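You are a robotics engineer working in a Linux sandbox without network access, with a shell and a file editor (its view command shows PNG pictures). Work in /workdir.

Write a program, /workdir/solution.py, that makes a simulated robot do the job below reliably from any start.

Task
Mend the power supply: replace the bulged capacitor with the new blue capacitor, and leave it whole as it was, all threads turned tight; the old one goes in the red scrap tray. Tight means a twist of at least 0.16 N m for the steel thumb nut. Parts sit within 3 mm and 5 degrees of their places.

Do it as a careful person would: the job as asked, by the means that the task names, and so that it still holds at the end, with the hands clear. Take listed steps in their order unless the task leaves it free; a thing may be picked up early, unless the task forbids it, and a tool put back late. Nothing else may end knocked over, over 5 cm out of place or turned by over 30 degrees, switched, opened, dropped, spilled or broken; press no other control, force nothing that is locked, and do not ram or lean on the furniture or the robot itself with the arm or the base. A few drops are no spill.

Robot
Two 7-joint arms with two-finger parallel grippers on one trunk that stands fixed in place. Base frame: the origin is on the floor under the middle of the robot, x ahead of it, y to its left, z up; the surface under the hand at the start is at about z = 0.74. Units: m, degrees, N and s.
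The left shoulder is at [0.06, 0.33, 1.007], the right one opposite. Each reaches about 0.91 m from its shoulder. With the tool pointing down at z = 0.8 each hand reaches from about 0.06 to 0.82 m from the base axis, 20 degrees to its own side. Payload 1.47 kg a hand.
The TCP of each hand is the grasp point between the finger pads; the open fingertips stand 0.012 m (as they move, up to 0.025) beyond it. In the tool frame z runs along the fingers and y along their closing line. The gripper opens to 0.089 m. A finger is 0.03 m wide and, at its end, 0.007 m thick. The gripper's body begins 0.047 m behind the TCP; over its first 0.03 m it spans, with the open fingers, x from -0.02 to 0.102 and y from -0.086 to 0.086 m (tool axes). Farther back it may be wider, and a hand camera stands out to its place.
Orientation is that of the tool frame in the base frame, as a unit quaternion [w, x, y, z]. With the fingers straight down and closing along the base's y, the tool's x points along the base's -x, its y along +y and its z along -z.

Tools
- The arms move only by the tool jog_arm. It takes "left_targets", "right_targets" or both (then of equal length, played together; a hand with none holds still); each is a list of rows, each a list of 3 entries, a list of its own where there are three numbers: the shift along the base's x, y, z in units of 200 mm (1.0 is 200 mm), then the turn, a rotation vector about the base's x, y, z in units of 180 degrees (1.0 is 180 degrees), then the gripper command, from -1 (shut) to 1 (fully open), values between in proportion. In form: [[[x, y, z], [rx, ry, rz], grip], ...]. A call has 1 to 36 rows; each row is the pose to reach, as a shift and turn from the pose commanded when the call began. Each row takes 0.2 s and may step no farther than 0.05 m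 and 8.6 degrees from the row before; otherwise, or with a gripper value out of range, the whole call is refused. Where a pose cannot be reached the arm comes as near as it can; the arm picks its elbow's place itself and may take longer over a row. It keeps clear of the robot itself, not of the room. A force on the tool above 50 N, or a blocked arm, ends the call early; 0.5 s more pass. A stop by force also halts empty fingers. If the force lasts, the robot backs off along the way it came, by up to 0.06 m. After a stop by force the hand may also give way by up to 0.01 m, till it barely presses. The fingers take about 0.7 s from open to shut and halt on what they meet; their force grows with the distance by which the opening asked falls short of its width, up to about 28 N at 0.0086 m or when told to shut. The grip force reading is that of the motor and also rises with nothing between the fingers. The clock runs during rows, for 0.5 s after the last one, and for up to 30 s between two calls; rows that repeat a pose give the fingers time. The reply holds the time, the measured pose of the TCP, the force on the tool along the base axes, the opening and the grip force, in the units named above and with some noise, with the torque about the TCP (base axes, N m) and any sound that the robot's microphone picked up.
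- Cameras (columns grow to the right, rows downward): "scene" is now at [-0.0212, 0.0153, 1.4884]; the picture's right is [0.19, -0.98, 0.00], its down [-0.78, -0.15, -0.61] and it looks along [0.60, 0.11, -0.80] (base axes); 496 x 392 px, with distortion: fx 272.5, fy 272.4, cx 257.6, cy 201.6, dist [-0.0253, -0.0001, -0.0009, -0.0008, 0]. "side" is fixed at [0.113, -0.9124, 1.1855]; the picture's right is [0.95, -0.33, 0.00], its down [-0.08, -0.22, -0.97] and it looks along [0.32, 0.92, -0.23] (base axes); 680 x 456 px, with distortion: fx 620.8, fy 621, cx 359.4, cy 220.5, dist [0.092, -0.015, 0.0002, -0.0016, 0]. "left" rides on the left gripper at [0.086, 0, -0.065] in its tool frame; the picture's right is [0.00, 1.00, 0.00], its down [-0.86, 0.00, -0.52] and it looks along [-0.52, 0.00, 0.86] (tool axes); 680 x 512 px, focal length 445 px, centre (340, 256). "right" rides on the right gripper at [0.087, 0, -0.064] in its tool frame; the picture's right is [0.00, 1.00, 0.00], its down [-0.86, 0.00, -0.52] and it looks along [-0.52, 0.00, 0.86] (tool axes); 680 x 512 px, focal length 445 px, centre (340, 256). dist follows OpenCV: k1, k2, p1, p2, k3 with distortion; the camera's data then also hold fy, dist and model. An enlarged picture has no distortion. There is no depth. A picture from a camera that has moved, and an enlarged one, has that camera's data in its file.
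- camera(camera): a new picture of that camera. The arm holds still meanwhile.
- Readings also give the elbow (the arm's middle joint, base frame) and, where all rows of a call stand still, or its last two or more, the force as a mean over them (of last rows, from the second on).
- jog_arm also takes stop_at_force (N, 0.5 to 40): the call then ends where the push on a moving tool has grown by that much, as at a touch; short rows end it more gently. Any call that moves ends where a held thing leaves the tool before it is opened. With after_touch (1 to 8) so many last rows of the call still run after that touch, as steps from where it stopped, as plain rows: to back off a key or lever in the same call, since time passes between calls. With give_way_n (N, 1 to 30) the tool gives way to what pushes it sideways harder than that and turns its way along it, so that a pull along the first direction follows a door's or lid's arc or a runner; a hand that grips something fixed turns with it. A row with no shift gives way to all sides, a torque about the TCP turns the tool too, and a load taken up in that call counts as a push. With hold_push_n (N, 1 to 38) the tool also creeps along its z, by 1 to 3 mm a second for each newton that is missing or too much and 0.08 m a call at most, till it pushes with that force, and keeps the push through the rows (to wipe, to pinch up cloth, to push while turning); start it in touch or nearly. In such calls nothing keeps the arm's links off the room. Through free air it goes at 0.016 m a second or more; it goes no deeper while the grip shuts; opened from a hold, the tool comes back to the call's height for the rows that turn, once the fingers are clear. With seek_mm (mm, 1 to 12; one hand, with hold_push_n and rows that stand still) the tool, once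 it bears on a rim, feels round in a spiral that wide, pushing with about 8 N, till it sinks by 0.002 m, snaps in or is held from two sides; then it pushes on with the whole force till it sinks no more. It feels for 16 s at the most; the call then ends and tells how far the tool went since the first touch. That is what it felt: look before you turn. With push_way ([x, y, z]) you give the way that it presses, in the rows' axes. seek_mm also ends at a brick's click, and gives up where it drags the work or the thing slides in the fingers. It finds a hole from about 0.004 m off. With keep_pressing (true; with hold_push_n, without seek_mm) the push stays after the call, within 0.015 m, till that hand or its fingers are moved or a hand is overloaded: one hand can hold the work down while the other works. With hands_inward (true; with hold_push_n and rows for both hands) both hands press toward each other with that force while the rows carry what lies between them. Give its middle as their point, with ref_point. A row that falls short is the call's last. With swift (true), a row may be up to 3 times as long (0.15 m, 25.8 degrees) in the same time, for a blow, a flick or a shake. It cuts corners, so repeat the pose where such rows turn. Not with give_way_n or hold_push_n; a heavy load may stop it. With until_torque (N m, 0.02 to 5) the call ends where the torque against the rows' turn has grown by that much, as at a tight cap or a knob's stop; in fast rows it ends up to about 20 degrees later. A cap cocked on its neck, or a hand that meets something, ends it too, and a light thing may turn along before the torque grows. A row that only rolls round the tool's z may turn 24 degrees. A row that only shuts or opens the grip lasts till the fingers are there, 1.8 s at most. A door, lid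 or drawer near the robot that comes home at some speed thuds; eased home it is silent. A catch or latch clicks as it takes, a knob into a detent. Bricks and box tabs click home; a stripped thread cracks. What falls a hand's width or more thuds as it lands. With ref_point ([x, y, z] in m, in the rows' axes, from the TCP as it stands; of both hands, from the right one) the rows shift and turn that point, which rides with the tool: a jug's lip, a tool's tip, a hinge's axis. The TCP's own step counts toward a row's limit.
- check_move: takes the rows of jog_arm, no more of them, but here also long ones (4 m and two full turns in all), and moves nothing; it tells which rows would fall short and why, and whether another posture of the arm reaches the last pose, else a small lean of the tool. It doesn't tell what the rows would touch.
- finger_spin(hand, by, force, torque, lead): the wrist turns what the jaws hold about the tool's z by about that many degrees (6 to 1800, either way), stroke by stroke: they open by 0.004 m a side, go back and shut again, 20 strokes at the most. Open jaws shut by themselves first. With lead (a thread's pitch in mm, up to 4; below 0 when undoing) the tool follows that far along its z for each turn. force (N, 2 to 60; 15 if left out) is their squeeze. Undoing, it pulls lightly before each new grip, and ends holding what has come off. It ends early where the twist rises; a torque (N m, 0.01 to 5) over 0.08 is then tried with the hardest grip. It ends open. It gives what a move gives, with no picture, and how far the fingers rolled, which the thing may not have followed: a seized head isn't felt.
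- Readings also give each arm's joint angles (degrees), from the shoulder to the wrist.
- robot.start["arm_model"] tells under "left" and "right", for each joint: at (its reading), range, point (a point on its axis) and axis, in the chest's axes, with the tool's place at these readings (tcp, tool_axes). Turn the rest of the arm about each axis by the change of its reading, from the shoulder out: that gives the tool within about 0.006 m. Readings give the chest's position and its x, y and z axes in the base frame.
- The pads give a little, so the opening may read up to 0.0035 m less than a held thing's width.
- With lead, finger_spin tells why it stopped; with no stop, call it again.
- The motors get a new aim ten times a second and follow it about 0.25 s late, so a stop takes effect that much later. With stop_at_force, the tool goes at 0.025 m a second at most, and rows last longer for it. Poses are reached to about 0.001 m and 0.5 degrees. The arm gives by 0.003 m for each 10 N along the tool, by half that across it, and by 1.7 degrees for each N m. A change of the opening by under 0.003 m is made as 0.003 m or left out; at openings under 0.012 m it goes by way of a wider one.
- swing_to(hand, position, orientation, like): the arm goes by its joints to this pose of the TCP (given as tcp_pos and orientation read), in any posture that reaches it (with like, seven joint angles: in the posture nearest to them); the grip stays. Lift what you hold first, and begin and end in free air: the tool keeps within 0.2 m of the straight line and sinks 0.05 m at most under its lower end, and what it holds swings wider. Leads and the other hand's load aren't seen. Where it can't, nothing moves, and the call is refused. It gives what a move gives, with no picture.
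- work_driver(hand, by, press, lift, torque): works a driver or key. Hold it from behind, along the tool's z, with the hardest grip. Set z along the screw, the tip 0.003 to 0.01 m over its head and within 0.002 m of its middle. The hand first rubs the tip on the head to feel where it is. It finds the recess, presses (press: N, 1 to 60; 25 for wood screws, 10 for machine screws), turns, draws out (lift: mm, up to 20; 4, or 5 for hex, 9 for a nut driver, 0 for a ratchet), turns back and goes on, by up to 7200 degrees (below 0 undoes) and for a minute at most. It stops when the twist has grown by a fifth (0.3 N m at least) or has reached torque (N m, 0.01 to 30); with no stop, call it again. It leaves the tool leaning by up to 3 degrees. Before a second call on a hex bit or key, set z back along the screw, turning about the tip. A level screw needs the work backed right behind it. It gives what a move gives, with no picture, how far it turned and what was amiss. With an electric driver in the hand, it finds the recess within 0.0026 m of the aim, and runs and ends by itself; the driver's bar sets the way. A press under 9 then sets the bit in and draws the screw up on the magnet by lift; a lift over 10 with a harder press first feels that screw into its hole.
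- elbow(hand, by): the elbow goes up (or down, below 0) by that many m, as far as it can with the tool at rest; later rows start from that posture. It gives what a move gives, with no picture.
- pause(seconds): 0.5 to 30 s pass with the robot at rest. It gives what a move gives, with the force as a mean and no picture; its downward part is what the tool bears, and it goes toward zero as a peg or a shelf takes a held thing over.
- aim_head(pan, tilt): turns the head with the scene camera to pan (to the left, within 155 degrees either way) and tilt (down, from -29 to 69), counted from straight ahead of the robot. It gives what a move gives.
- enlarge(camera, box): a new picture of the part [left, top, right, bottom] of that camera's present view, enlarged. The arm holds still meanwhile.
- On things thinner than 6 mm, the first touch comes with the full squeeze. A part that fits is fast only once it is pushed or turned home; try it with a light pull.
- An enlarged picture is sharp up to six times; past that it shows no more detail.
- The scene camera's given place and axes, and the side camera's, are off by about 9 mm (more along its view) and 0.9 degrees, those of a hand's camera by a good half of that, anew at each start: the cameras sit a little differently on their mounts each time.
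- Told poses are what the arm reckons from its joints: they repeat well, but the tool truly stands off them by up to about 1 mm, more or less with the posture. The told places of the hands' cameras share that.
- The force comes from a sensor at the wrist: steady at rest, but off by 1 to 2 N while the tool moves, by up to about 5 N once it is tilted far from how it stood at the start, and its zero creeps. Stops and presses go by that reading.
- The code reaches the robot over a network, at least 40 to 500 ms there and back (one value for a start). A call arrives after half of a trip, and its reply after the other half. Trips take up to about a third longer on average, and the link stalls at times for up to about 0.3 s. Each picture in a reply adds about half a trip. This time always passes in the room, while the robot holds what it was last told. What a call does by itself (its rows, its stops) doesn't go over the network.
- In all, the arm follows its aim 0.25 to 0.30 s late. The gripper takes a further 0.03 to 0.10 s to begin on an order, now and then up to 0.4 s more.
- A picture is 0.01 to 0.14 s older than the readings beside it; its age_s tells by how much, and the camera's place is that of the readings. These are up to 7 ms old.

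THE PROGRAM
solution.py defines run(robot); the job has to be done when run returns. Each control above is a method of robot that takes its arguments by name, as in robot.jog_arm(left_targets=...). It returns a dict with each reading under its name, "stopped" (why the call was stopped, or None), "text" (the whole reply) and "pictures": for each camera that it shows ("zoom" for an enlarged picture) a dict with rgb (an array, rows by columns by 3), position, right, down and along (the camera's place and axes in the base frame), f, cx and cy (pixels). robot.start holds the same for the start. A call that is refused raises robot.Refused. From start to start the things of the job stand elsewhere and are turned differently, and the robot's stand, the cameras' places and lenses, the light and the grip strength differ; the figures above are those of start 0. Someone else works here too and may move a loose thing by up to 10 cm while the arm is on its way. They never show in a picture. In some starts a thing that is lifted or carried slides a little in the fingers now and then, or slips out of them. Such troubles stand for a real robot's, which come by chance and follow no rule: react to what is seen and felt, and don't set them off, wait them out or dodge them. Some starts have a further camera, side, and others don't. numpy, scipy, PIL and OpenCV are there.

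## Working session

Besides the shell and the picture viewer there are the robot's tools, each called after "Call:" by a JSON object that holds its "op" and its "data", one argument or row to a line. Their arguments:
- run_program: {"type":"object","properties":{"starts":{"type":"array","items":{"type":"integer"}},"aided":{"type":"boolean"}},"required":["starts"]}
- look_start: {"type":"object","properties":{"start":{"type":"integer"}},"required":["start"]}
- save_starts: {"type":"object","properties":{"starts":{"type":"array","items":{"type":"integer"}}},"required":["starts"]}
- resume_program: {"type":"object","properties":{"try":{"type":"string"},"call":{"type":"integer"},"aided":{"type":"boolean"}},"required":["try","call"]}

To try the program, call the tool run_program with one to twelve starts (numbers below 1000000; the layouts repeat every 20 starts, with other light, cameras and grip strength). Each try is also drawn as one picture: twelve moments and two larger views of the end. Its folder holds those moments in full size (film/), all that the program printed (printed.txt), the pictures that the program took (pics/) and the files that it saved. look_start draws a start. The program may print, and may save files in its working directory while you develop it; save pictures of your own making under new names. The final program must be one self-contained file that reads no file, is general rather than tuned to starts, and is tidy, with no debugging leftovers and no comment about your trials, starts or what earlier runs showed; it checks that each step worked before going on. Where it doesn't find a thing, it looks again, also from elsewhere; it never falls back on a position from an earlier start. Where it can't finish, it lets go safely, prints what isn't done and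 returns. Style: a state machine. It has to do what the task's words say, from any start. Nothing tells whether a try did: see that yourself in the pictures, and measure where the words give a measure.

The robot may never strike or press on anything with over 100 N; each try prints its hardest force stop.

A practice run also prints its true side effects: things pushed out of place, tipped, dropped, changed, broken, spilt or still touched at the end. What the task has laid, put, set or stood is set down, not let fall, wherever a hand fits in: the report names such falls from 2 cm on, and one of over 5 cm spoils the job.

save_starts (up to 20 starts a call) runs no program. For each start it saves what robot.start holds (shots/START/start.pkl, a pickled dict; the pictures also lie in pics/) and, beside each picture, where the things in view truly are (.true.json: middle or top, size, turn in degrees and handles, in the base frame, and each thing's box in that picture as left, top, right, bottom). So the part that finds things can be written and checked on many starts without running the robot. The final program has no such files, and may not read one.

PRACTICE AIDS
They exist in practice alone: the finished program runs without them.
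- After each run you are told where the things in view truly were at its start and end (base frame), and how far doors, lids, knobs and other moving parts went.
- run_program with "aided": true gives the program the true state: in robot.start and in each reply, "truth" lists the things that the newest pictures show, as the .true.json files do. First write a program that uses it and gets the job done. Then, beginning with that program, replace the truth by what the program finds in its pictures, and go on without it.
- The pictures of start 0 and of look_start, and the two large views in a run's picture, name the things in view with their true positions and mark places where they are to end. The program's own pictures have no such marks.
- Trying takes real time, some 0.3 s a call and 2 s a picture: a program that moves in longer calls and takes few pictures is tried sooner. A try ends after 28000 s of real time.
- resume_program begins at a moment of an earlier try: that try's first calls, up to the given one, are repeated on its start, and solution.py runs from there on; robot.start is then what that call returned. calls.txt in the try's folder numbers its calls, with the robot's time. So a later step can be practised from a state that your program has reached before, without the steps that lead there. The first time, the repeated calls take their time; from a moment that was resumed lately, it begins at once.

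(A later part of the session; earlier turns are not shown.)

```bash
cd /workdir && wc -l src/*.py && cat src/10_head.py src/20_arm.py src/30_picture.py
```

```text
  189 src/10_head.py
  196 src/20_arm.py
  254 src/30_picture.py
   28 src/35_shapes.py
   41 src/40_calib.py
   38 src/45_find.py
  400 src/50_parts.py
  796 src/60_job.py
 1942 total
"""Replace the bulged capacitor of the power supply and close the supply up again.

Lengths are in m, angles in degrees, places in the robot's base frame. The sizes below describe the parts
and the gripper; where things stand is always taken from the cameras.
"""
import itertools
import math
from collections import Counter
from contextlib import suppress
from dataclasses import dataclass
from enum import Enum, auto

import cv2
import numpy as np
from scipy import ndimage
from scipy.optimize import least_squares
from scipy.spatial.transform import Rotation

BENCH_Z = 0.74
TRAY_FLOOR_Z = BENCH_Z + 0.004
DECK_Z = BENCH_Z + 0.051
CAP_TOP_Z = BENCH_Z + 0.098
COVER_TOP_Z = BENCH_Z + 0.111
STUD_TIP_Z = BENCH_Z + 0.120
NUT_TOP_Z = BENCH_Z + 0.125
STUD_SPAN, SOCKET_PITCH, HOLE_RADIUS = 0.164, 0.046, 0.004
CAP_RADIUS, CAP_LENGTH, CAP_DISC_RADIUS = 0.0135, 0.054, 0.0104
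PLUG_RADIUS, PLUG_LENGTH = 0.0065, 0.010
NUT_RADIUS, NUT_HEIGHT, NUT_BORE_RADIUS, THREAD_PITCH = 0.01176, 0.014, 0.003, 0.001
TIGHT, SURELY_TIGHT, WELL_TIGHT = 0.16, 0.18, 0.23

JAW_OPEN = 0.0888
HOVER = 0.065
UP = np.array([0.0, 0.0, 1.0])


class Trouble(Exception):
    """A step did not work; the state machine decides what follows."""


# ---------------------------------------------------------------- geometry

def heading(angle):
    return np.array([math.cos(math.radians(angle)), math.sin(math.radians(angle)), 0.0])


def bearing(vector):
    return math.degrees(math.atan2(vector[1], vector[0]))


def wrap(angle, period=360.0):
    return (angle + period / 2) % period - period / 2


def turn(vector):
    """Rotation matrix of a rotation vector given in degrees."""
    return Rotation.from_rotvec(np.asarray(vector, float), degrees=True).as_matrix()


def turn_between(start, end):
    """Rotation vector in degrees that takes one set of axes to another."""
    return Rotation.from_matrix(end @ start.T).as_rotvec(degrees=True)


def at_height(point, z):
    return np.array([point[0], point[1], z])


def flat_distance(a, b):
    return math.hypot(a[0] - b[0], a[1] - b[1])


@dataclass(frozen=True, eq=False)
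class Pose:
    """A frame: its origin and its axes as columns."""
    pos: np.ndarray
    axes: np.ndarray

    @staticmethod
    def level(pos, yaw=0.0):
        return Pose(np.asarray(pos, float), turn(UP * yaw))

    @property
    def yaw(self):
        return bearing(self.axes[:, 0])

    def outer(self, points):
        """Points given in this frame, in the base frame."""
        return np.asarray(points, float) @ self.axes.T + self.pos

    def inner(self, points):
        """Points given in the base frame, in this frame."""
        return (np.asarray(points, float) - self.pos) @ self.axes

    def __matmul__(self, other):
        return Pose(self.outer(other.pos), self.axes @ other.axes)

    def inverse(self):
        return Pose(self.inner(np.zeros(3)), self.axes.T)

    def moved(self, shift=(0, 0, 0), rotation=(0, 0, 0)):
        return Pose(self.pos + shift, turn(rotation) @ self.axes)

    def at(self, z):
        return Pose(at_height(self.pos, z), self.axes)

    def near(self, other, distance, angle):
        return np.linalg.norm(self.pos - other.pos) < distance and np.linalg.norm(turn_between(self.axes, other.axes)) < angle


def line(start, end, step):
    """Poses after start, straight to a point."""
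    count = math.ceil(np.linalg.norm(end - start.pos) / step)
    return [start.moved((end - start.pos) * t) for t in np.linspace(0, 1, count + 1)[1:]]


def pace(chain, step, swing):
    """Rows along a dense chain of poses after its first: the level stretches thinned out, the climbs split up."""
    rows = chain[:1]
    for pose, after in zip(chain[1:], chain[2:] + [None]):
        if not (after and rows[-1].pos[2] == pose.pos[2] == after.pos[2] and after.near(rows[-1], step, swing)):
            rows += line(Pose(rows[-1].pos, pose.axes), pose.pos, step)[:-1] + [pose]
    return rows[1:]


def screw(start, centre, angle, swing, lead=THREAD_PITCH):
    """Poses from start round the vertical through centre, rising as on a right-hand thread."""
    angles = np.linspace(0, angle, math.ceil(abs(angle) / swing) + 1)
    return [Pose(centre + turn(UP * a) @ (start.pos - centre) + UP * lead * a / 360, turn(UP * a) @ start.axes) for a in angles]


def tool_axes(yaw, pitch=0.0):
    """Fingers down with the camera behind them as seen along yaw; pitch lifts the camera."""
    return turn(UP * yaw) @ turn([0, pitch, 0]) @ np.diag([-1.0, 1.0, -1.0])


def split_axes(axes):
    """Split a tool orientation into a yaw and the lean (a level rotation vector) that follows it."""
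    normal = np.cross(-UP, axes[:, 2])
    lean = normal / max(np.linalg.norm(normal), 1e-9) * math.degrees(math.acos(np.clip(-axes[2, 2], -1, 1)))
    return bearing(-(turn(-lean) @ axes)[:, 0]), lean


def circle(radius, z=0.0, x=0.0, count=32):
    angles = np.linspace(0, 2 * math.pi, count, endpoint=False)
    return np.stack([x + radius * np.cos(angles), radius * np.sin(angles), np.full(count, z)], axis=1)


def oblong(length, width, z=0.0, corner=0.0):
    """The outline of a level rectangle, with its corners cut back by corner."""
    points = [[x * (length / 2 - corner * cut), y * (width / 2 - corner * (1 - cut)), z]
              for x, y in ((1, 1), (-1, 1), (-1, -1), (1, -1)) for cut in ((0, 1)[::x * y] if corner else (0,))]
    return np.array(points)


def lattice(xs, ys, zs):
    return np.array(list(itertools.product(xs, ys, zs)), float)


def tip_length(width):
    """How far the fingertips stand beyond the TCP at this opening."""
    return math.sqrt(0.055 ** 2 - (width / 2 - 0.009) ** 2) - 0.0299


def finger_points(width, side):
    """Outline of one finger and its links in the tool frame, from the tip back."""
    gap, tip = width / 2, tip_length(width)
    finger = [(0.015, gap + depth, tip - back) for back, thick in ((0, 0.007), (0.01, 0.013), (0.026, 0.013), (0.042, 0.015))
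              for depth in (0, thick)]
    links = [(0.011, gap + 0.015 + t * (min(0.036, 0.071 - gap)), (tip - 0.040) * (1 - t) - 0.048 * t) for t in (0.3, 0.65, 1)]
    return np.array([(x * across, side * y, z) for x, y, z in finger + links for across in (-1, 0, 1)])


HAND_BODY = np.vstack([lattice((-0.026, 0, 0.026), np.linspace(-0.052, 0.052, 5), (-0.047,)),
                       lattice((-0.038, 0.038), np.linspace(-0.052, 0.052, 5), (-0.08, -0.115, -0.15)),
                       lattice((-0.057,), (-0.017, 0.017), (-0.084, -0.12)),
                       lattice((0.05, 0.08, 0.109), (-0.022, 0, 0.022), (-0.064, -0.10)),
                       lattice((-0.05, 0.05), (-0.05, 0.05), (-0.19, -0.24, -0.29))])


def pinch_points(width, opening):
    """Points in the room that the fingertips sweep as they shut from an opening to a width."""
    across = np.linspace(width / 2 + 0.001, opening / 2, 4)
    return lattice((-0.013, 0, 0.013), (*across, *-across), tip_length(width) - np.array([0.002, 0.012]))


def hand_points(width):
    """Points on the surface of the whole hand in the tool frame: fingers, body, camera and wrist."""
    return np.vstack([finger_points(width, 1), finger_points(width, -1), HAND_BODY])


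# ---------------------------------------------------------------- the robot

class Link:
    """Passes calls to the robot and keeps its latest readings."""

    def __init__(self, robot):
        self.robot = robot
        self.readings = robot.start

    def call(self, name, **arguments):
        try:
            reply = getattr(self.robot, name)(**arguments)
        except self.robot.Refused as refusal:
            raise Trouble(f"{name} was refused: {refusal}") from refusal
        if "left_tcp_pos" in reply:
            self.readings = reply
        return reply


class Arm:
    STRETCH, WRIST_OFFSET, WRIST_TO_TCP = 0.649, 0.076, 0.247

    def __init__(self, link, side):
        self.link, self.side = link, side
        self.sign = 1 if side == "left" else -1
        start = link.robot.start
        self.shoulder = np.array(start["chest position"]) + start["arm_model"][side]["point"][0]
        self.opening = JAW_OPEN
        self.load_width = None
        self.mount = np.zeros(6)
        self.supply = None
        self.aim, self.samples = self.pose, 1.0

    def reading(self, name):
        return np.array(self.link.readings[f"{self.side}_{name}"], float)

    @property
    def pose(self):
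        return Pose(self.reading("tcp_pos"), Rotation.from_quat(np.roll(self.reading("orientation"), -1)).as_matrix())

    @property
    def width(self):
        return float(self.reading("gripper_width"))

    @property
    def support(self):
        """The upward force on the tool."""
        return float(self.reading("force")[2])

    @property
    def loaded(self):
        return self.load_width is not None and self.width > max(self.load_width - 0.007, 0.002)

    @property
    def rest_pose(self):
        place = self.shoulder + [0.27, 0.11 * self.sign, 0.07]
        return Pose(place, tool_axes(self.easy_yaw(place)))

    def easy_yaw(self, point):
        """The yaw that leaves the last joint in the middle of its range over this point."""
        return bearing(point - self.shoulder) + 180

    def wrist_angle(self, pose):
        """About how far the last joint stands from its middle in this pose (counter-clockwise from above)."""
        return wrap(split_axes(pose.axes)[0] - self.easy_yaw(pose.outer([0, 0, -self.WRIST_TO_TCP])))

    def spare_reach(self, pose):
        """How much farther the arm could stretch in this pose."""
        inward, along = self.shoulder - pose.outer([0, 0, -self.WRIST_TO_TCP]), pose.axes[:, 2]
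        across = at_height(inward, 0.0) - along * (at_height(inward, 0.0) @ along)
        return self.STRETCH - np.linalg.norm(inward - self.WRIST_OFFSET * across / np.linalg.norm(across))

    def strain(self, pose, lift=0.0):
        """How awkward a pose is, also when raised by lift; infinite where the arm should not go."""
        spare = min(self.spare_reach(pose), self.spare_reach(pose.moved(UP * lift)))
        wrist, middle = abs(self.wrist_angle(pose)), pose.outer([0, 0, -self.WRIST_TO_TCP])
        if (spare < 0.01 or wrist > 150 or flat_distance(middle, self.shoulder) < 0.24 or middle[0] < 0.22
                or middle[1] * self.sign < -0.25):
            return math.inf
        return max(0.0, 0.08 - spare) * 15 + max(0.0, wrist - 100) / 60

    def way_to(self, pose):
        """A small cost for the way from the present pose."""
        now = self.pose
        swing = abs(self.wrist_angle(pose) - self.wrist_angle(now))
        return 0.5 * flat_distance(now.pos, pose.pos) + min(swing, 40) / 150 + swing / 1000

    def drawn_in(self, pose):
        """The pose, moved toward the shoulder as far as it takes to reach it."""
        for _ in range(3):
            pose = pose.moved(heading(self.easy_yaw(pose.pos)) * max(0.0, 0.015 - self.spare_reach(pose)))
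        return pose

    def route(self, start, end, step=0.04, swing=8.0):
        """Poses after start up to end, turning the way that keeps the last joint in its range."""
        (yaw0, lean0), (yaw1, lean1) = split_axes(start.axes), split_axes(end.axes)
        joint = self.sign * self.reading("joint angles")[6]
        wanted = self.wrist_angle(end) - joint + wrap(self.easy_yaw(end.pos) - self.easy_yaw(start.pos))
        spin = wanted + wrap(yaw1 - yaw0 - wanted)
        count = math.ceil(max(np.linalg.norm(end.pos - start.pos) / step, 1e-6,
                              math.hypot(spin, 1.3 * np.linalg.norm(lean1 - lean0)) / swing))
        return [Pose(start.pos + (end.pos - start.pos) * t, turn(lean0 + (lean1 - lean0) * t) @ tool_axes(yaw0 + spin * t))
                for t in np.linspace(0, 1, count + 1)[1:]]

    def follow(self, path, **options):
        """Go from the present aim through poses. Tells whether a stop that was asked for ended the way."""
        grip = float(np.clip(2 * self.opening / JAW_OPEN - 1, -1, 1))
        for first in range(0, len(path), 36):
            origin, rows, last = self.aim, [], np.zeros(3)
            for pose in path[first:first + 36]:
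                rotation = turn_between(origin.axes, pose.axes)
                if np.linalg.norm(rotation - last) > 180:
                    rotation *= 1 - 360 / np.linalg.norm(rotation)
                rows.append([((pose.pos - origin.pos) / 0.2).tolist(), (rotation / 180).tolist(), grip])
                last = rotation
            stopped = self.link.call("jog_arm", **{f"{self.side}_targets": rows}, **options)["stopped"]
            self.reckon(pose, bool(stopped) or "hold_push_n" in options)
            if self.load_width is not None and not self.loaded:
                raise Trouble(f"the load left the {self.side} hand")
            if stopped and not {"stop_at_force", "until_torque", "seek_mm"} & set(options):
                raise Trouble(f"the {self.side} arm was stopped: {stopped}")
            if stopped or not self.aim.near(pose, 0.008, 3):
                return bool(stopped)
        return False

    def reckon(self, aim, cut_short):
        """Keep track of the pose that the arm aims at. Every move ends a little off it, so readings are averaged."""
        pose = self.pose
        if cut_short or not pose.near(aim, 0.0035, 1.5):
            aim, self.samples = pose, 0.5
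        elif aim is not self.aim and np.linalg.norm(self.reading("force")) < 2.5:
            self.samples = min(self.samples + 1, 5)
            aim = aim.moved((pose.pos - aim.pos) / self.samples, turn_between(aim.axes, pose.axes) / self.samples)
        self.aim = aim

    def rise(self, height, step=0.02):
        self.follow(line(self.aim, self.aim.pos + UP * height, step))

    def feel(self, goal, gentle=0.008, force=3.0):
        """Line up with a pose and go straight down or up to it, the last stretch slowly. Tells whether it met something."""
        for _ in range(2):
            start = goal.at(self.aim.pos[2])
            way = goal.pos - start.pos
            turning_point = start.moved(way * max(0.0, 1 - gentle / max(np.linalg.norm(way), 1e-6)))
            path = self.route(self.aim, start, step=0.02) + line(start, turning_point.pos, 0.02) + line(turning_point, goal.pos, 0.0012)
            if not self.follow(path, stop_at_force=force):
                return False
            if abs(goal.pos[2] - self.pose.pos[2]) < gentle + 0.001:
                break
        return True

    def press(self, force, rows=4, **options):
        """Push straight down with a force."""
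        self.follow([self.aim] * rows, hold_push_n=force, push_way=(-UP).tolist(), **options)

    def raise_elbow(self):
        """Bring the elbow back over the line from shoulder to wrist, where the joints have most room."""
        across = np.cross(UP, heading(self.easy_yaw(self.pose.outer([0, 0, -self.WRIST_TO_TCP]))))
< truncated lines 360-390 >
...re. For one of the load the arm first comes to rest; otherwise fingers and load are masked out."""
        if at_load:
            self.link.call("pause", seconds=0.5)
        data = self.link.call("camera", camera=self.side)["pictures"][self.side]
        blinds = [] if at_load else [finger_points(self.width, 1), finger_points(self.width, -1), *load]
        return Picture(data, self.mount, [self.pose.outer(blind) for blind in blinds])


# ---------------------------------------------------------------- pictures

def paint(hue, spread, saturation):
    """Make a test that rates pixels from 0 to 1 for having this colour."""
    def rate(rgb):
        hsv = cv2.cvtColor(np.ascontiguousarray(rgb, np.float32) / 255, cv2.COLOR_RGB2HSV)
        near = 1 - (np.abs(wrap(hsv[..., 0] - hue)) - spread) / 6
        return np.clip(np.minimum(near, (hsv[..., 1] - saturation) / 0.08), 0, 1)
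    return rate


GREEN, RED, BLUE = paint(138, 38, 0.1), paint(6, 12, 0.42), paint(229, 11, 0.42)
WOOD, BROWN = paint(35, 12, 0.28), paint(24, 16, 0.2)


@dataclass(eq=False)
class Shape:
    """How a thing looks: convex solids and flat rims about the middle of its top, its colour, its symmetry."""
    solids: list
    rims: list
    colour: object = None
    period: float = 0.0
    least_merit: float = 0.55

    @property
    def size(self):
        return max(np.linalg.norm(solid, axis=1).max() for solid in self.solids)

    def silhouettes(self, pose, eye):
        """For each solid, the corners on its outline as seen from eye."""
        return [solid[cv2.convexHull(np.float32(cast(pose.outer(solid), eye, pose.pos[2]) - pose.pos[:2]),
                                     returnPoints=False)[:, 0]] for solid in self.solids]

    def edges(self, pose, eye, spacing):
        """Points on the edges that show from eye, in the thing's frame, and their normals as cast on its level."""
        outlines = self.silhouettes(pose, eye)
        hulls = [np.float32(cast(pose.outer(line), eye, pose.pos[2]) - pose.pos[:2]) for line in outlines]
        points, onward = [], []
        for index, line in enumerate(outlines + (self.rims if pose.inner(eye)[2] > 0 else [])):
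            others = [hull for other, hull in enumerate(hulls) if index < len(hulls) and other != index]
            for a, b in zip(line, np.roll(line, -1, axis=0)):
                count = math.ceil(np.linalg.norm(b - a) / spacing)
                middle = cast(pose.outer((a + b) / 2), eye, pose.pos[2]) - pose.pos[:2]
                if all(cv2.pointPolygonTest(hull, tuple(middle), False) < 0 for hull in others):
                    points += [a + (b - a) * (i + 0.5) / count for i in range(count)]
                    onward += [(b - a) / np.linalg.norm(b - a) * 1e-4] * count
        points = np.array(points)
        along = cast(pose.outer(points + onward), eye, pose.pos[2]) - cast(pose.outer(points), eye, pose.pos[2])
        return points, along[:, ::-1] * [1, -1] / np.maximum(np.linalg.norm(along, axis=1, keepdims=True), 1e-12)


def cast(points, eye, z):
    """Where the lines of sight from eye through the points meet the level z."""
    rays = np.asarray(points) - eye
    return eye[:2] + rays[..., :2] * ((z - eye[2]) / np.minimum(rays[..., 2:], -1e-3))


@dataclass
class Sighting:
    """A fitted pose, the share of its edges that the picture bears out, the share in view, the share with its colour."""
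    shape: Shape
    pose: Pose
    support: float
    seen: float
    tint: float

    @property
    def merit(self):
        return self.support * min(self.seen / 0.4, 1) * min(self.tint / 0.25, 1)

    @property
    def sure(self):
        return self.merit > self.shape.least_merit


class Picture:
    """A picture and its camera; mount is the measured error of the told camera pose, in the camera's axes.

    What lies in the blinds is ignored, and so is what a screen of known things hides.
    """

    def __init__(self, data, mount=np.zeros(6), blinds=()):
        self.data, self.screen = data, None
        self.rgb = cv2.GaussianBlur(data["rgb"].astype(np.float32), (0, 0), 0.8)
        self.remount(mount)
        self.clear = np.pad(np.ones(np.array(self.rgb.shape[:2]) - 6, np.float32), 3)
        for blind in blinds:
            cv2.fillConvexPoly(self.clear, cv2.convexHull(np.int32(self.project(blind).clip(-9999, 9999))), 0)
        self.clear = cv2.erode(self.clear, np.ones((7, 7)))

    def remount(self, mount):
        told = np.array([self.data["right"], self.data["down"], self.data["along"]], float).T
        self.eye = np.array(self.data["position"], float) + told @ mount[:3]
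        self.axes = told @ turn(mount[3:])

    def project(self, points):
        """Pixels (column, row) of points given as an array [..., 3]."""
        local = (np.asarray(points) - self.eye) @ self.axes
        depth = np.maximum(local[..., 2], 1e-4)
        x, y = local[..., 0] / depth, local[..., 1] / depth
        if "dist" in self.data:
            k1, k2, p1, p2, k3 = self.data["dist"]
            r = np.minimum(x * x + y * y, 3.0)
            gain = 1 + k1 * r + k2 * r ** 2 + k3 * r ** 3
            x, y = (x * gain + 2 * p1 * x * y + p2 * (r + 2 * x * x),
                    y * gain + p1 * (r + 2 * y * y) + 2 * p2 * x * y)
        return np.stack([self.data["cx"] + self.data["f"] * x,
                         self.data["cy"] + self.data.get("fy", self.data["f"]) * y], axis=-1)

    def grain(self, points):
        """The size of a pixel at the points."""
        return np.maximum((np.asarray(points) - self.eye) @ self.axes[:, 2], 0.02) / self.data["f"]

    def sample(self, points, blur=0.0):
        """Colours at a two-dimensional array of points, and whether each of them is in plain view."""
        pixels = np.float32(self.project(points).clip(-9999, 9999))
        rgb = cv2.GaussianBlur(self.rgb, (0, 0), blur) if blur > 0.5 else self.rgb
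        return (cv2.remap(rgb, pixels, None, cv2.INTER_LINEAR, borderMode=cv2.BORDER_REPLICATE),
                cv2.remap(self.clear, pixels, None, cv2.INTER_NEAREST))

    def plan(self, frame, half, pitch):
        """The picture laid on a frame's plane, 2 * half + 1 cells square, with x along the columns."""
        steps = np.arange(-half, half + 1) * pitch
        cells = np.stack([*np.meshgrid(steps, steps), np.zeros((len(steps), len(steps)))], axis=-1)
        return self.sample(frame.outer(cells), 0.4 * pitch / self.grain(frame.pos))

    def scan(self, shape, guess, radius, swing, allowed=None, count=1, coarse=0.0):
        """The poses within radius and swing of the guess whose outline and colour match best, each after its score."""
        size = shape.size
        pitch = max(min(size / 24, 0.002, radius / 12) if shape.period else 0.0008, radius / 200, 0.7 * self.grain(guess.pos), coarse)
        arm, reach = math.ceil(1.25 * size / pitch) + 4, math.ceil(radius / pitch)
        rgb, clear = self.plan(Pose.level(guess.pos), arm + reach, pitch)
        dx, dy = (ndimage.gaussian_filter(np.sqrt(rgb), (1, 1, 0), order=order) for order in ((0, 1, 0), (1, 0, 0)))
        weight = cv2.erode(clear, np.ones((3, 3))) / ((dx * dx + dy * dy).sum(2) + 0.01)
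        tint = (shape.colour(rgb) - 0.3) * clear if shape.colour else 0 * clear
        field = np.float32(np.stack([(dx * dx - dy * dy).sum(2) * weight, 2 * (dx * dy).sum(2) * weight, tint], axis=-1))
        offsets = np.stack(np.meshgrid(*[np.arange(-reach, reach + 1) * pitch] * 2, [0.0]), axis=-1)[:, :, 0]
        swing = min(swing, shape.period / 2)
        poses = [guess.moved(rotation=UP * yaw)
                 for yaw in np.linspace(-swing, swing, 2 * math.ceil(math.radians(swing) * size / pitch / 2) + 1)]
        scores = np.array([cv2.matchTemplate(field, self.stencil(shape, pose, arm, pitch), cv2.TM_CCORR) for pose in poses])
        best = scores.max(axis=0)
        peaks = np.argwhere(best == ndimage.maximum_filter(best, 7))
        peaks = peaks[np.argsort(-best[tuple(peaks.T)])[:60]]
        peaks = (peaks[allowed(guess.pos + offsets[tuple(peaks.T)])] if allowed else peaks)[:count]
        return [(best[row, column], poses[scores[:, row, column].argmax()].moved(offsets[row, column])) for row, column in peaks]

    def find(self, shape, guess, radius, swing=0, allowed=None, **options):
        """The sighting near the guess that the picture bears out best."""
        def within(places):
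            near = np.linalg.norm(places - guess.pos, axis=-1) < radius + 0.002
            return near & allowed(places) if allowed else near

        tile = 2 * radius if shape.period else min(2 * radius, np.linalg.norm(guess.pos - self.eye) / 4)
        steps = np.arange(-round(radius / tile - 0.01), round(radius / tile - 0.01) + 1) * tile
        peaks = [peak for shift in lattice(steps, steps, (0,)) if np.linalg.norm(shift) < radius + 0.7 * tile
                 for peak in self.scan(shape, guess.moved(shift), tile / 2, swing, within, count=4)]
        poses = [pose for _, pose in sorted(peaks, key=lambda peak: -peak[0])[:2 if radius < 0.03 else 4]]
        if shape.period and radius > 0.03:
            poses = [self.scan(shape, pose, 0.015, 8)[0][1] for pose in poses]
        return max((self.fit(shape, pose, **options) for pose in poses or [guess]), key=lambda sighting: sighting.merit)

    def find_askew(self, other, shape, centre, radius):
        """Sightings of a plate at any height and tilt, from this and another picture of the same place."""
        def settle(picture, pose, **options):
            return picture.fit(shape, pose, (16, 10, 6, 3, 2), free_height=True, tilts=pose.axes.T[:2], **options)

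        singles = []
        for picture in (self, other):
            peaks = [peak for z in BENCH_Z + np.arange(0.005, 0.13, 0.025)
                     for peak in picture.scan(shape, Pose.level(at_height(centre, z)), radius, 180, count=3, coarse=0.003)]
            singles += [settle(picture, pose) for _, pose in sorted(peaks, key=lambda peak: -peak[0])[:8]]
        return [settle(self, single.pose, also=[other]) for single in sorted(singles, key=lambda single: -single.merit)[:10]]

    def stencil(self, shape, pose, arm, pitch):
        """What scan expects of a pose: the direction of its edges, and its colour inside them but not around."""
        def cells(points):
            flat = cast(pose.outer(points), self.eye, pose.pos[2]) - pose.pos[:2]
            return np.int32(np.round(flat / pitch + arm))

        stencil = np.zeros((2 * arm + 1, 2 * arm + 1, 3), np.float32)
        points, normals = shape.edges(pose, self.eye, pitch)
        (columns, rows), (nx, ny) = cells(points).clip(0, 2 * arm).T, normals.T
        np.add.at(stencil[..., :2], (rows, columns), np.stack([nx * nx - ny * ny, 2 * nx * ny], axis=1) / len(points))
        inside = np.zeros(stencil.shape[:2], np.uint8)
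        cv2.fillConvexPoly(inside, cells(shape.silhouettes(pose, self.eye)[0]), 1)
        around = cv2.dilate(inside, np.ones((9, 9))) - inside
        stencil[..., 2] = inside / inside.sum() - 0.5 * around / max(around.sum(), 1)
        return stencil

    def fit(self, shape, pose, reaches=(5, 3, 2), free_height=False, tilts=(), also=()):
        """Draw a pose onto the nearest edges, here and in the pictures of also.

        reaches are the half widths of the search in pixels, tilts the axes about which the pose may tip.
        """
        pivots = np.array([UP * (shape.period > 0), *tilts])
        for reach in reaches:
            matches = [EdgeMatch(picture, shape, pose, reach) for picture in (self, *also)]

            def shifted(change):
                return pose.moved(change[:3] * [0.001, 0.001, 0.001 * free_height], change[3:] @ pivots)

            def misfit(change):
                trial = shifted(change)
                return np.concatenate([*(match.weight * match.errors(trial) for match in matches), 0.05 * change])

            pose = shifted(least_squares(misfit, np.zeros(3 + len(pivots)), loss="cauchy", f_scale=reach / 4, max_nfev=12).x)
        borne_out, seen, total = sum(match.counts(pose) for match in matches)
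        body = shape.solids[0]
        inside = (body + np.roll(body, 1, axis=0) + body.mean(axis=0)) / 3
        tint = max(picture.share(shape.colour, pose, inside) for picture in (self, *also)) if shape.colour else 1.0
        return Sighting(shape, pose, math.sqrt((borne_out / np.maximum(seen, 1)).prod()), (seen / total).min(), tint)

    def share(self, colour, pose, points):
        """How much of what shows of these points of a frame has the colour."""
        rgb, clear = self.sample(pose.outer(points)[None])
        return float((colour(rgb) * clear).sum() / max(clear.sum(), 1))


class EdgeMatch:
    """The edges of a shape in some pose, each point with the strongest change of colour within reach pixels of it."""

    def __init__(self, picture, shape, pose, reach):
        self.eye, self.level = picture.eye, pose.pos[2]
        self.points, self.normals = shape.edges(pose, self.eye, min(shape.size / 16, 0.002))
        flat = cast(pose.outer(self.points), self.eye, self.level)
        spots, across = np.insert(flat, 2, self.level, axis=1), np.insert(self.normals, 2, 0, axis=1)
        self.grain = np.maximum(picture.grain(spots), min(reach, 5) * 1e-4)
        steps = np.arange(-reach - 1, reach + 1.1, 0.5)
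        lines = spots[:, None] + np.outer(self.grain, steps)[..., None] * across[:, None]
        along = (np.cross(across, UP) * self.grain[:, None])[:, None]
        samples = [picture.sample(lines + along * side) for side in (-1.5, 0, 1.5)]
        profile, self.seen = sum(rgb for rgb, _ in samples) / 3, samples[1][1].min(axis=1) > 0
        if picture.screen:
            self.seen &= picture.screen.shows(pose.outer(self.points), self.eye)
        contrast = np.linalg.norm(profile[:, 2:] - profile[:, :-2], axis=2)
        peak = 1 + (contrast * np.exp(-(steps[1:-1] / reach) ** 2 / 2))[:, 1:-1].argmax(axis=1)
        before, top, after = (contrast[np.arange(len(peak)), peak + side] for side in (-1, 0, 1))
        offset = steps[1:-1][peak] + 0.25 * np.clip((before - after) / np.minimum(before - 2 * top + after, -1e-6), -2, 2)
        self.found = flat + self.normals * (offset * self.grain)[:, None]
        self.weight = self.seen * np.clip(top / 8, 0, 1)

    def errors(self, pose):
        """By how many pixels each point of a pose misses the edge found for it."""
        return ((cast(pose.outer(self.points), self.eye, self.level) - self.found) * self.normals).sum(axis=1) / self.grain

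    def counts(self, pose):
        """How many points are borne out, in view and there at all; each for the edges across and along the shape."""
        lengthwise = (self.normals @ heading(pose.yaw)[:2]) ** 2
        kinds = [self.weight * (np.abs(self.errors(pose)) < 1.2), self.seen, np.ones(len(self.seen))]
        return np.array(kinds) @ np.array([lengthwise, 1 - lengthwise]).T
```

```bash
cd /workdir && cat src/35_shapes.py src/40_calib.py src/45_find.py
```

```text
def slab(length, width, height, colour=None, holes=(), period=180, corner=0.0):
    top = oblong(length, width, corner=corner)
    return Shape([np.vstack([top, top - UP * height])], [top, *holes], colour, period)


def can(top, colour=None):
    """A capacitor whose sleeve ends at top: lying, it is known by its colour; standing, by its bare metal disc."""
    body = [circle(CAP_DISC_RADIUS + 0.0015, top), circle(CAP_RADIUS, top - 0.002), circle(CAP_RADIUS, PLUG_LENGTH - CAP_LENGTH + 0.001)]
    plug = [circle(PLUG_RADIUS, PLUG_LENGTH - CAP_LENGTH), circle(PLUG_RADIUS, -CAP_LENGTH)]
    return Shape([np.vstack(body), np.vstack(plug)], [] if colour else [circle(CAP_DISC_RADIUS, top)], colour, 360 if colour else 0)


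STUD_HOLES = [circle(HOLE_RADIUS, x=side * STUD_SPAN / 2, count=24) for side in (-1, 1)]
HOLE = Shape([circle(HOLE_RADIUS, count=24)], [])
COVER = slab(0.2, 0.056, 0.06, GREEN, STUD_HOLES)
STRIP = slab(0.19, 0.047, 0.004, RED, STUD_HOLES)
BAR = slab(0.184, 0.028, 0.006, None, STUD_HOLES)
PLATES = COVER, STRIP, BAR
TRAY = slab(0.1265, 0.0965, 0.028, RED, corner=0.003)
BLOCK = slab(0.07, 0.07, 0.018, WOOD, [circle(0.007)], period=90)
NUT = Shape([np.vstack([circle(NUT_RADIUS), circle(NUT_RADIUS, -NUT_HEIGHT)])],
            [circle(NUT_RADIUS), circle(NUT_BORE_RADIUS)], least_merit=0.62)
LYING_NUT = Shape(NUT.solids, NUT.rims, period=360, least_merit=0.7)
NEW_CAP, LYING_NEW_CAP = can(0.0), can(0.0, BLUE)
OLD_CAP, LYING_OLD_CAP = can(-0.0035), can(-0.0035, BROWN)
LYING = turn([90, 0, 0])


def stud_places(supply, z):
    return supply.at(z).outer([[-STUD_SPAN / 2, 0, 0], [STUD_SPAN / 2, 0, 0]])


def adjust_mount(pictures, supply):
    """Find the error of a hand camera's told pose, and the supply's frame, from the nuts in several pictures.

    The first picture has to show the whole cover, whose long edges give the supply's yaw.
    """
    mount = np.zeros(6)
    for radius in (0.025, 0.004):
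        marks = []
        for picture in pictures:
            picture.remount(mount)
            for index, place in enumerate(stud_places(supply, NUT_TOP_Z)):
                if picture.sample(place[None, None])[1].all():
                    nut = picture.find(NUT, Pose.level(place), radius, free_height=True)
                    if nut.sure and nut.seen > 0.7:
                        marks.append((picture, index, picture.project(nut.pose.pos)))
        if len(marks) < 5:
            raise Trouble("the nuts did not show in enough pictures")

        def unpack(values):
            return values[:6] * ([0.001] * 3 + [1] * 3), supply.moved([values[6] / 1000, values[7] / 1000, 0], UP * values[8])

        def misfit(values):
            trial_mount, trial_supply = unpack(values)
            errors = [values[:3] / 15, values[3:6] / 2]
            for picture, index, pixel in marks:
                picture.remount(trial_mount)
                errors.append(picture.project(stud_places(trial_supply, NUT_TOP_Z)[index]) - pixel)
            return np.concatenate(errors)

        result = least_squares(misfit, least_squares(misfit, np.zeros(9), loss="soft_l1").x, loss="cauchy")
        mount, supply = unpack(result.x)
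    pictures[0].remount(mount)
    skew = wrap(pictures[0].fit(COVER, supply.at(COVER_TOP_Z)).pose.yaw - supply.yaw)
    best_known = stud_places(supply, 0.0)[Counter(index for _, index, _ in marks).most_common(1)[0][0]]
    return mount, screw(supply, best_known, skew, 90, lead=0)[-1]


def bench_edge(picture, supply, outward, across):
    """How far the bench goes on from the supply's middle: the first step in colour that runs right across."""
    distances = np.arange(0.16, 0.6, 0.003)
    rgb, clear = picture.sample(at_height(supply.pos, BENCH_Z) + distances[:, None, None] * outward
                                + np.linspace(*across, 40)[:, None] * np.cross(UP, outward))
    steps = np.linalg.norm(np.log(rgb[4:] + 8) - np.log(rgb[:-4] + 8), axis=2) + (1 - clear[4:])
    crossing = np.quantile(steps, 0.35, axis=1)
    first = int(np.argmax(crossing > min(0.2, crossing.max() / 2)))
    return distances[2 + first + int(crossing[first:first + 5].argmax())]


def cross_pose(picture, cap):
    """An upright capacitor's pose as the cross on its top gives it, turned by as little as fits; None in glare."""
    pitch, arm, reach = 0.0002, 32, 12
    grey = picture.plan(cap, arm + reach, pitch)[0].mean(axis=2)
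    darkness = np.float32(np.log((cv2.morphologyEx(grey, cv2.MORPH_CLOSE, np.ones((9, 9))) + 5) / (grey + 5)))
    x, y = np.meshgrid(*[np.arange(-arm, arm + 1)] * 2)
    angles, scores = np.arange(-45, 45, 0.5), []
    for cos, sin, _ in map(heading, angles + 45):
        lines = np.exp(-np.minimum(abs(x * cos + y * sin), abs(x * sin - y * cos)) ** 2 / 2) * (np.hypot(x, y) < arm)
        scores.append(cv2.matchTemplate(darkness, np.float32(lines), cv2.TM_CCOEFF_NORMED))
    index, row, column = np.unravel_index(np.argmax(scores), np.shape(scores))
    if scores[index][row, column] < 0.45:
        return None
    return cap @ Pose.level([(column - reach) * pitch, (row - reach) * pitch, 0], angles[index])


def stripe_pose(picture, cap):
    """An upright capacitor's pose with x toward its stripe, which lies between two arms of the cross; None in glare."""
    cap = cross_pose(picture, cap)
    if cap is None:
        return None
    sides = [cap @ Pose.level([0, 0, -0.0004], angle) for angle in (0, 90, 180, 270)]
    paleness = [np.median(picture.sample(side.outer(lattice((0.0112, 0.0118), np.linspace(-0.002, 0.002, 7), (0,)))[None])[0][..., 0])
                for side in sides]
    return sides[int(np.argmax(paleness))].at(cap.pos[2]) if max(paleness) > 1.5 * sorted(paleness)[-2] else None
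```

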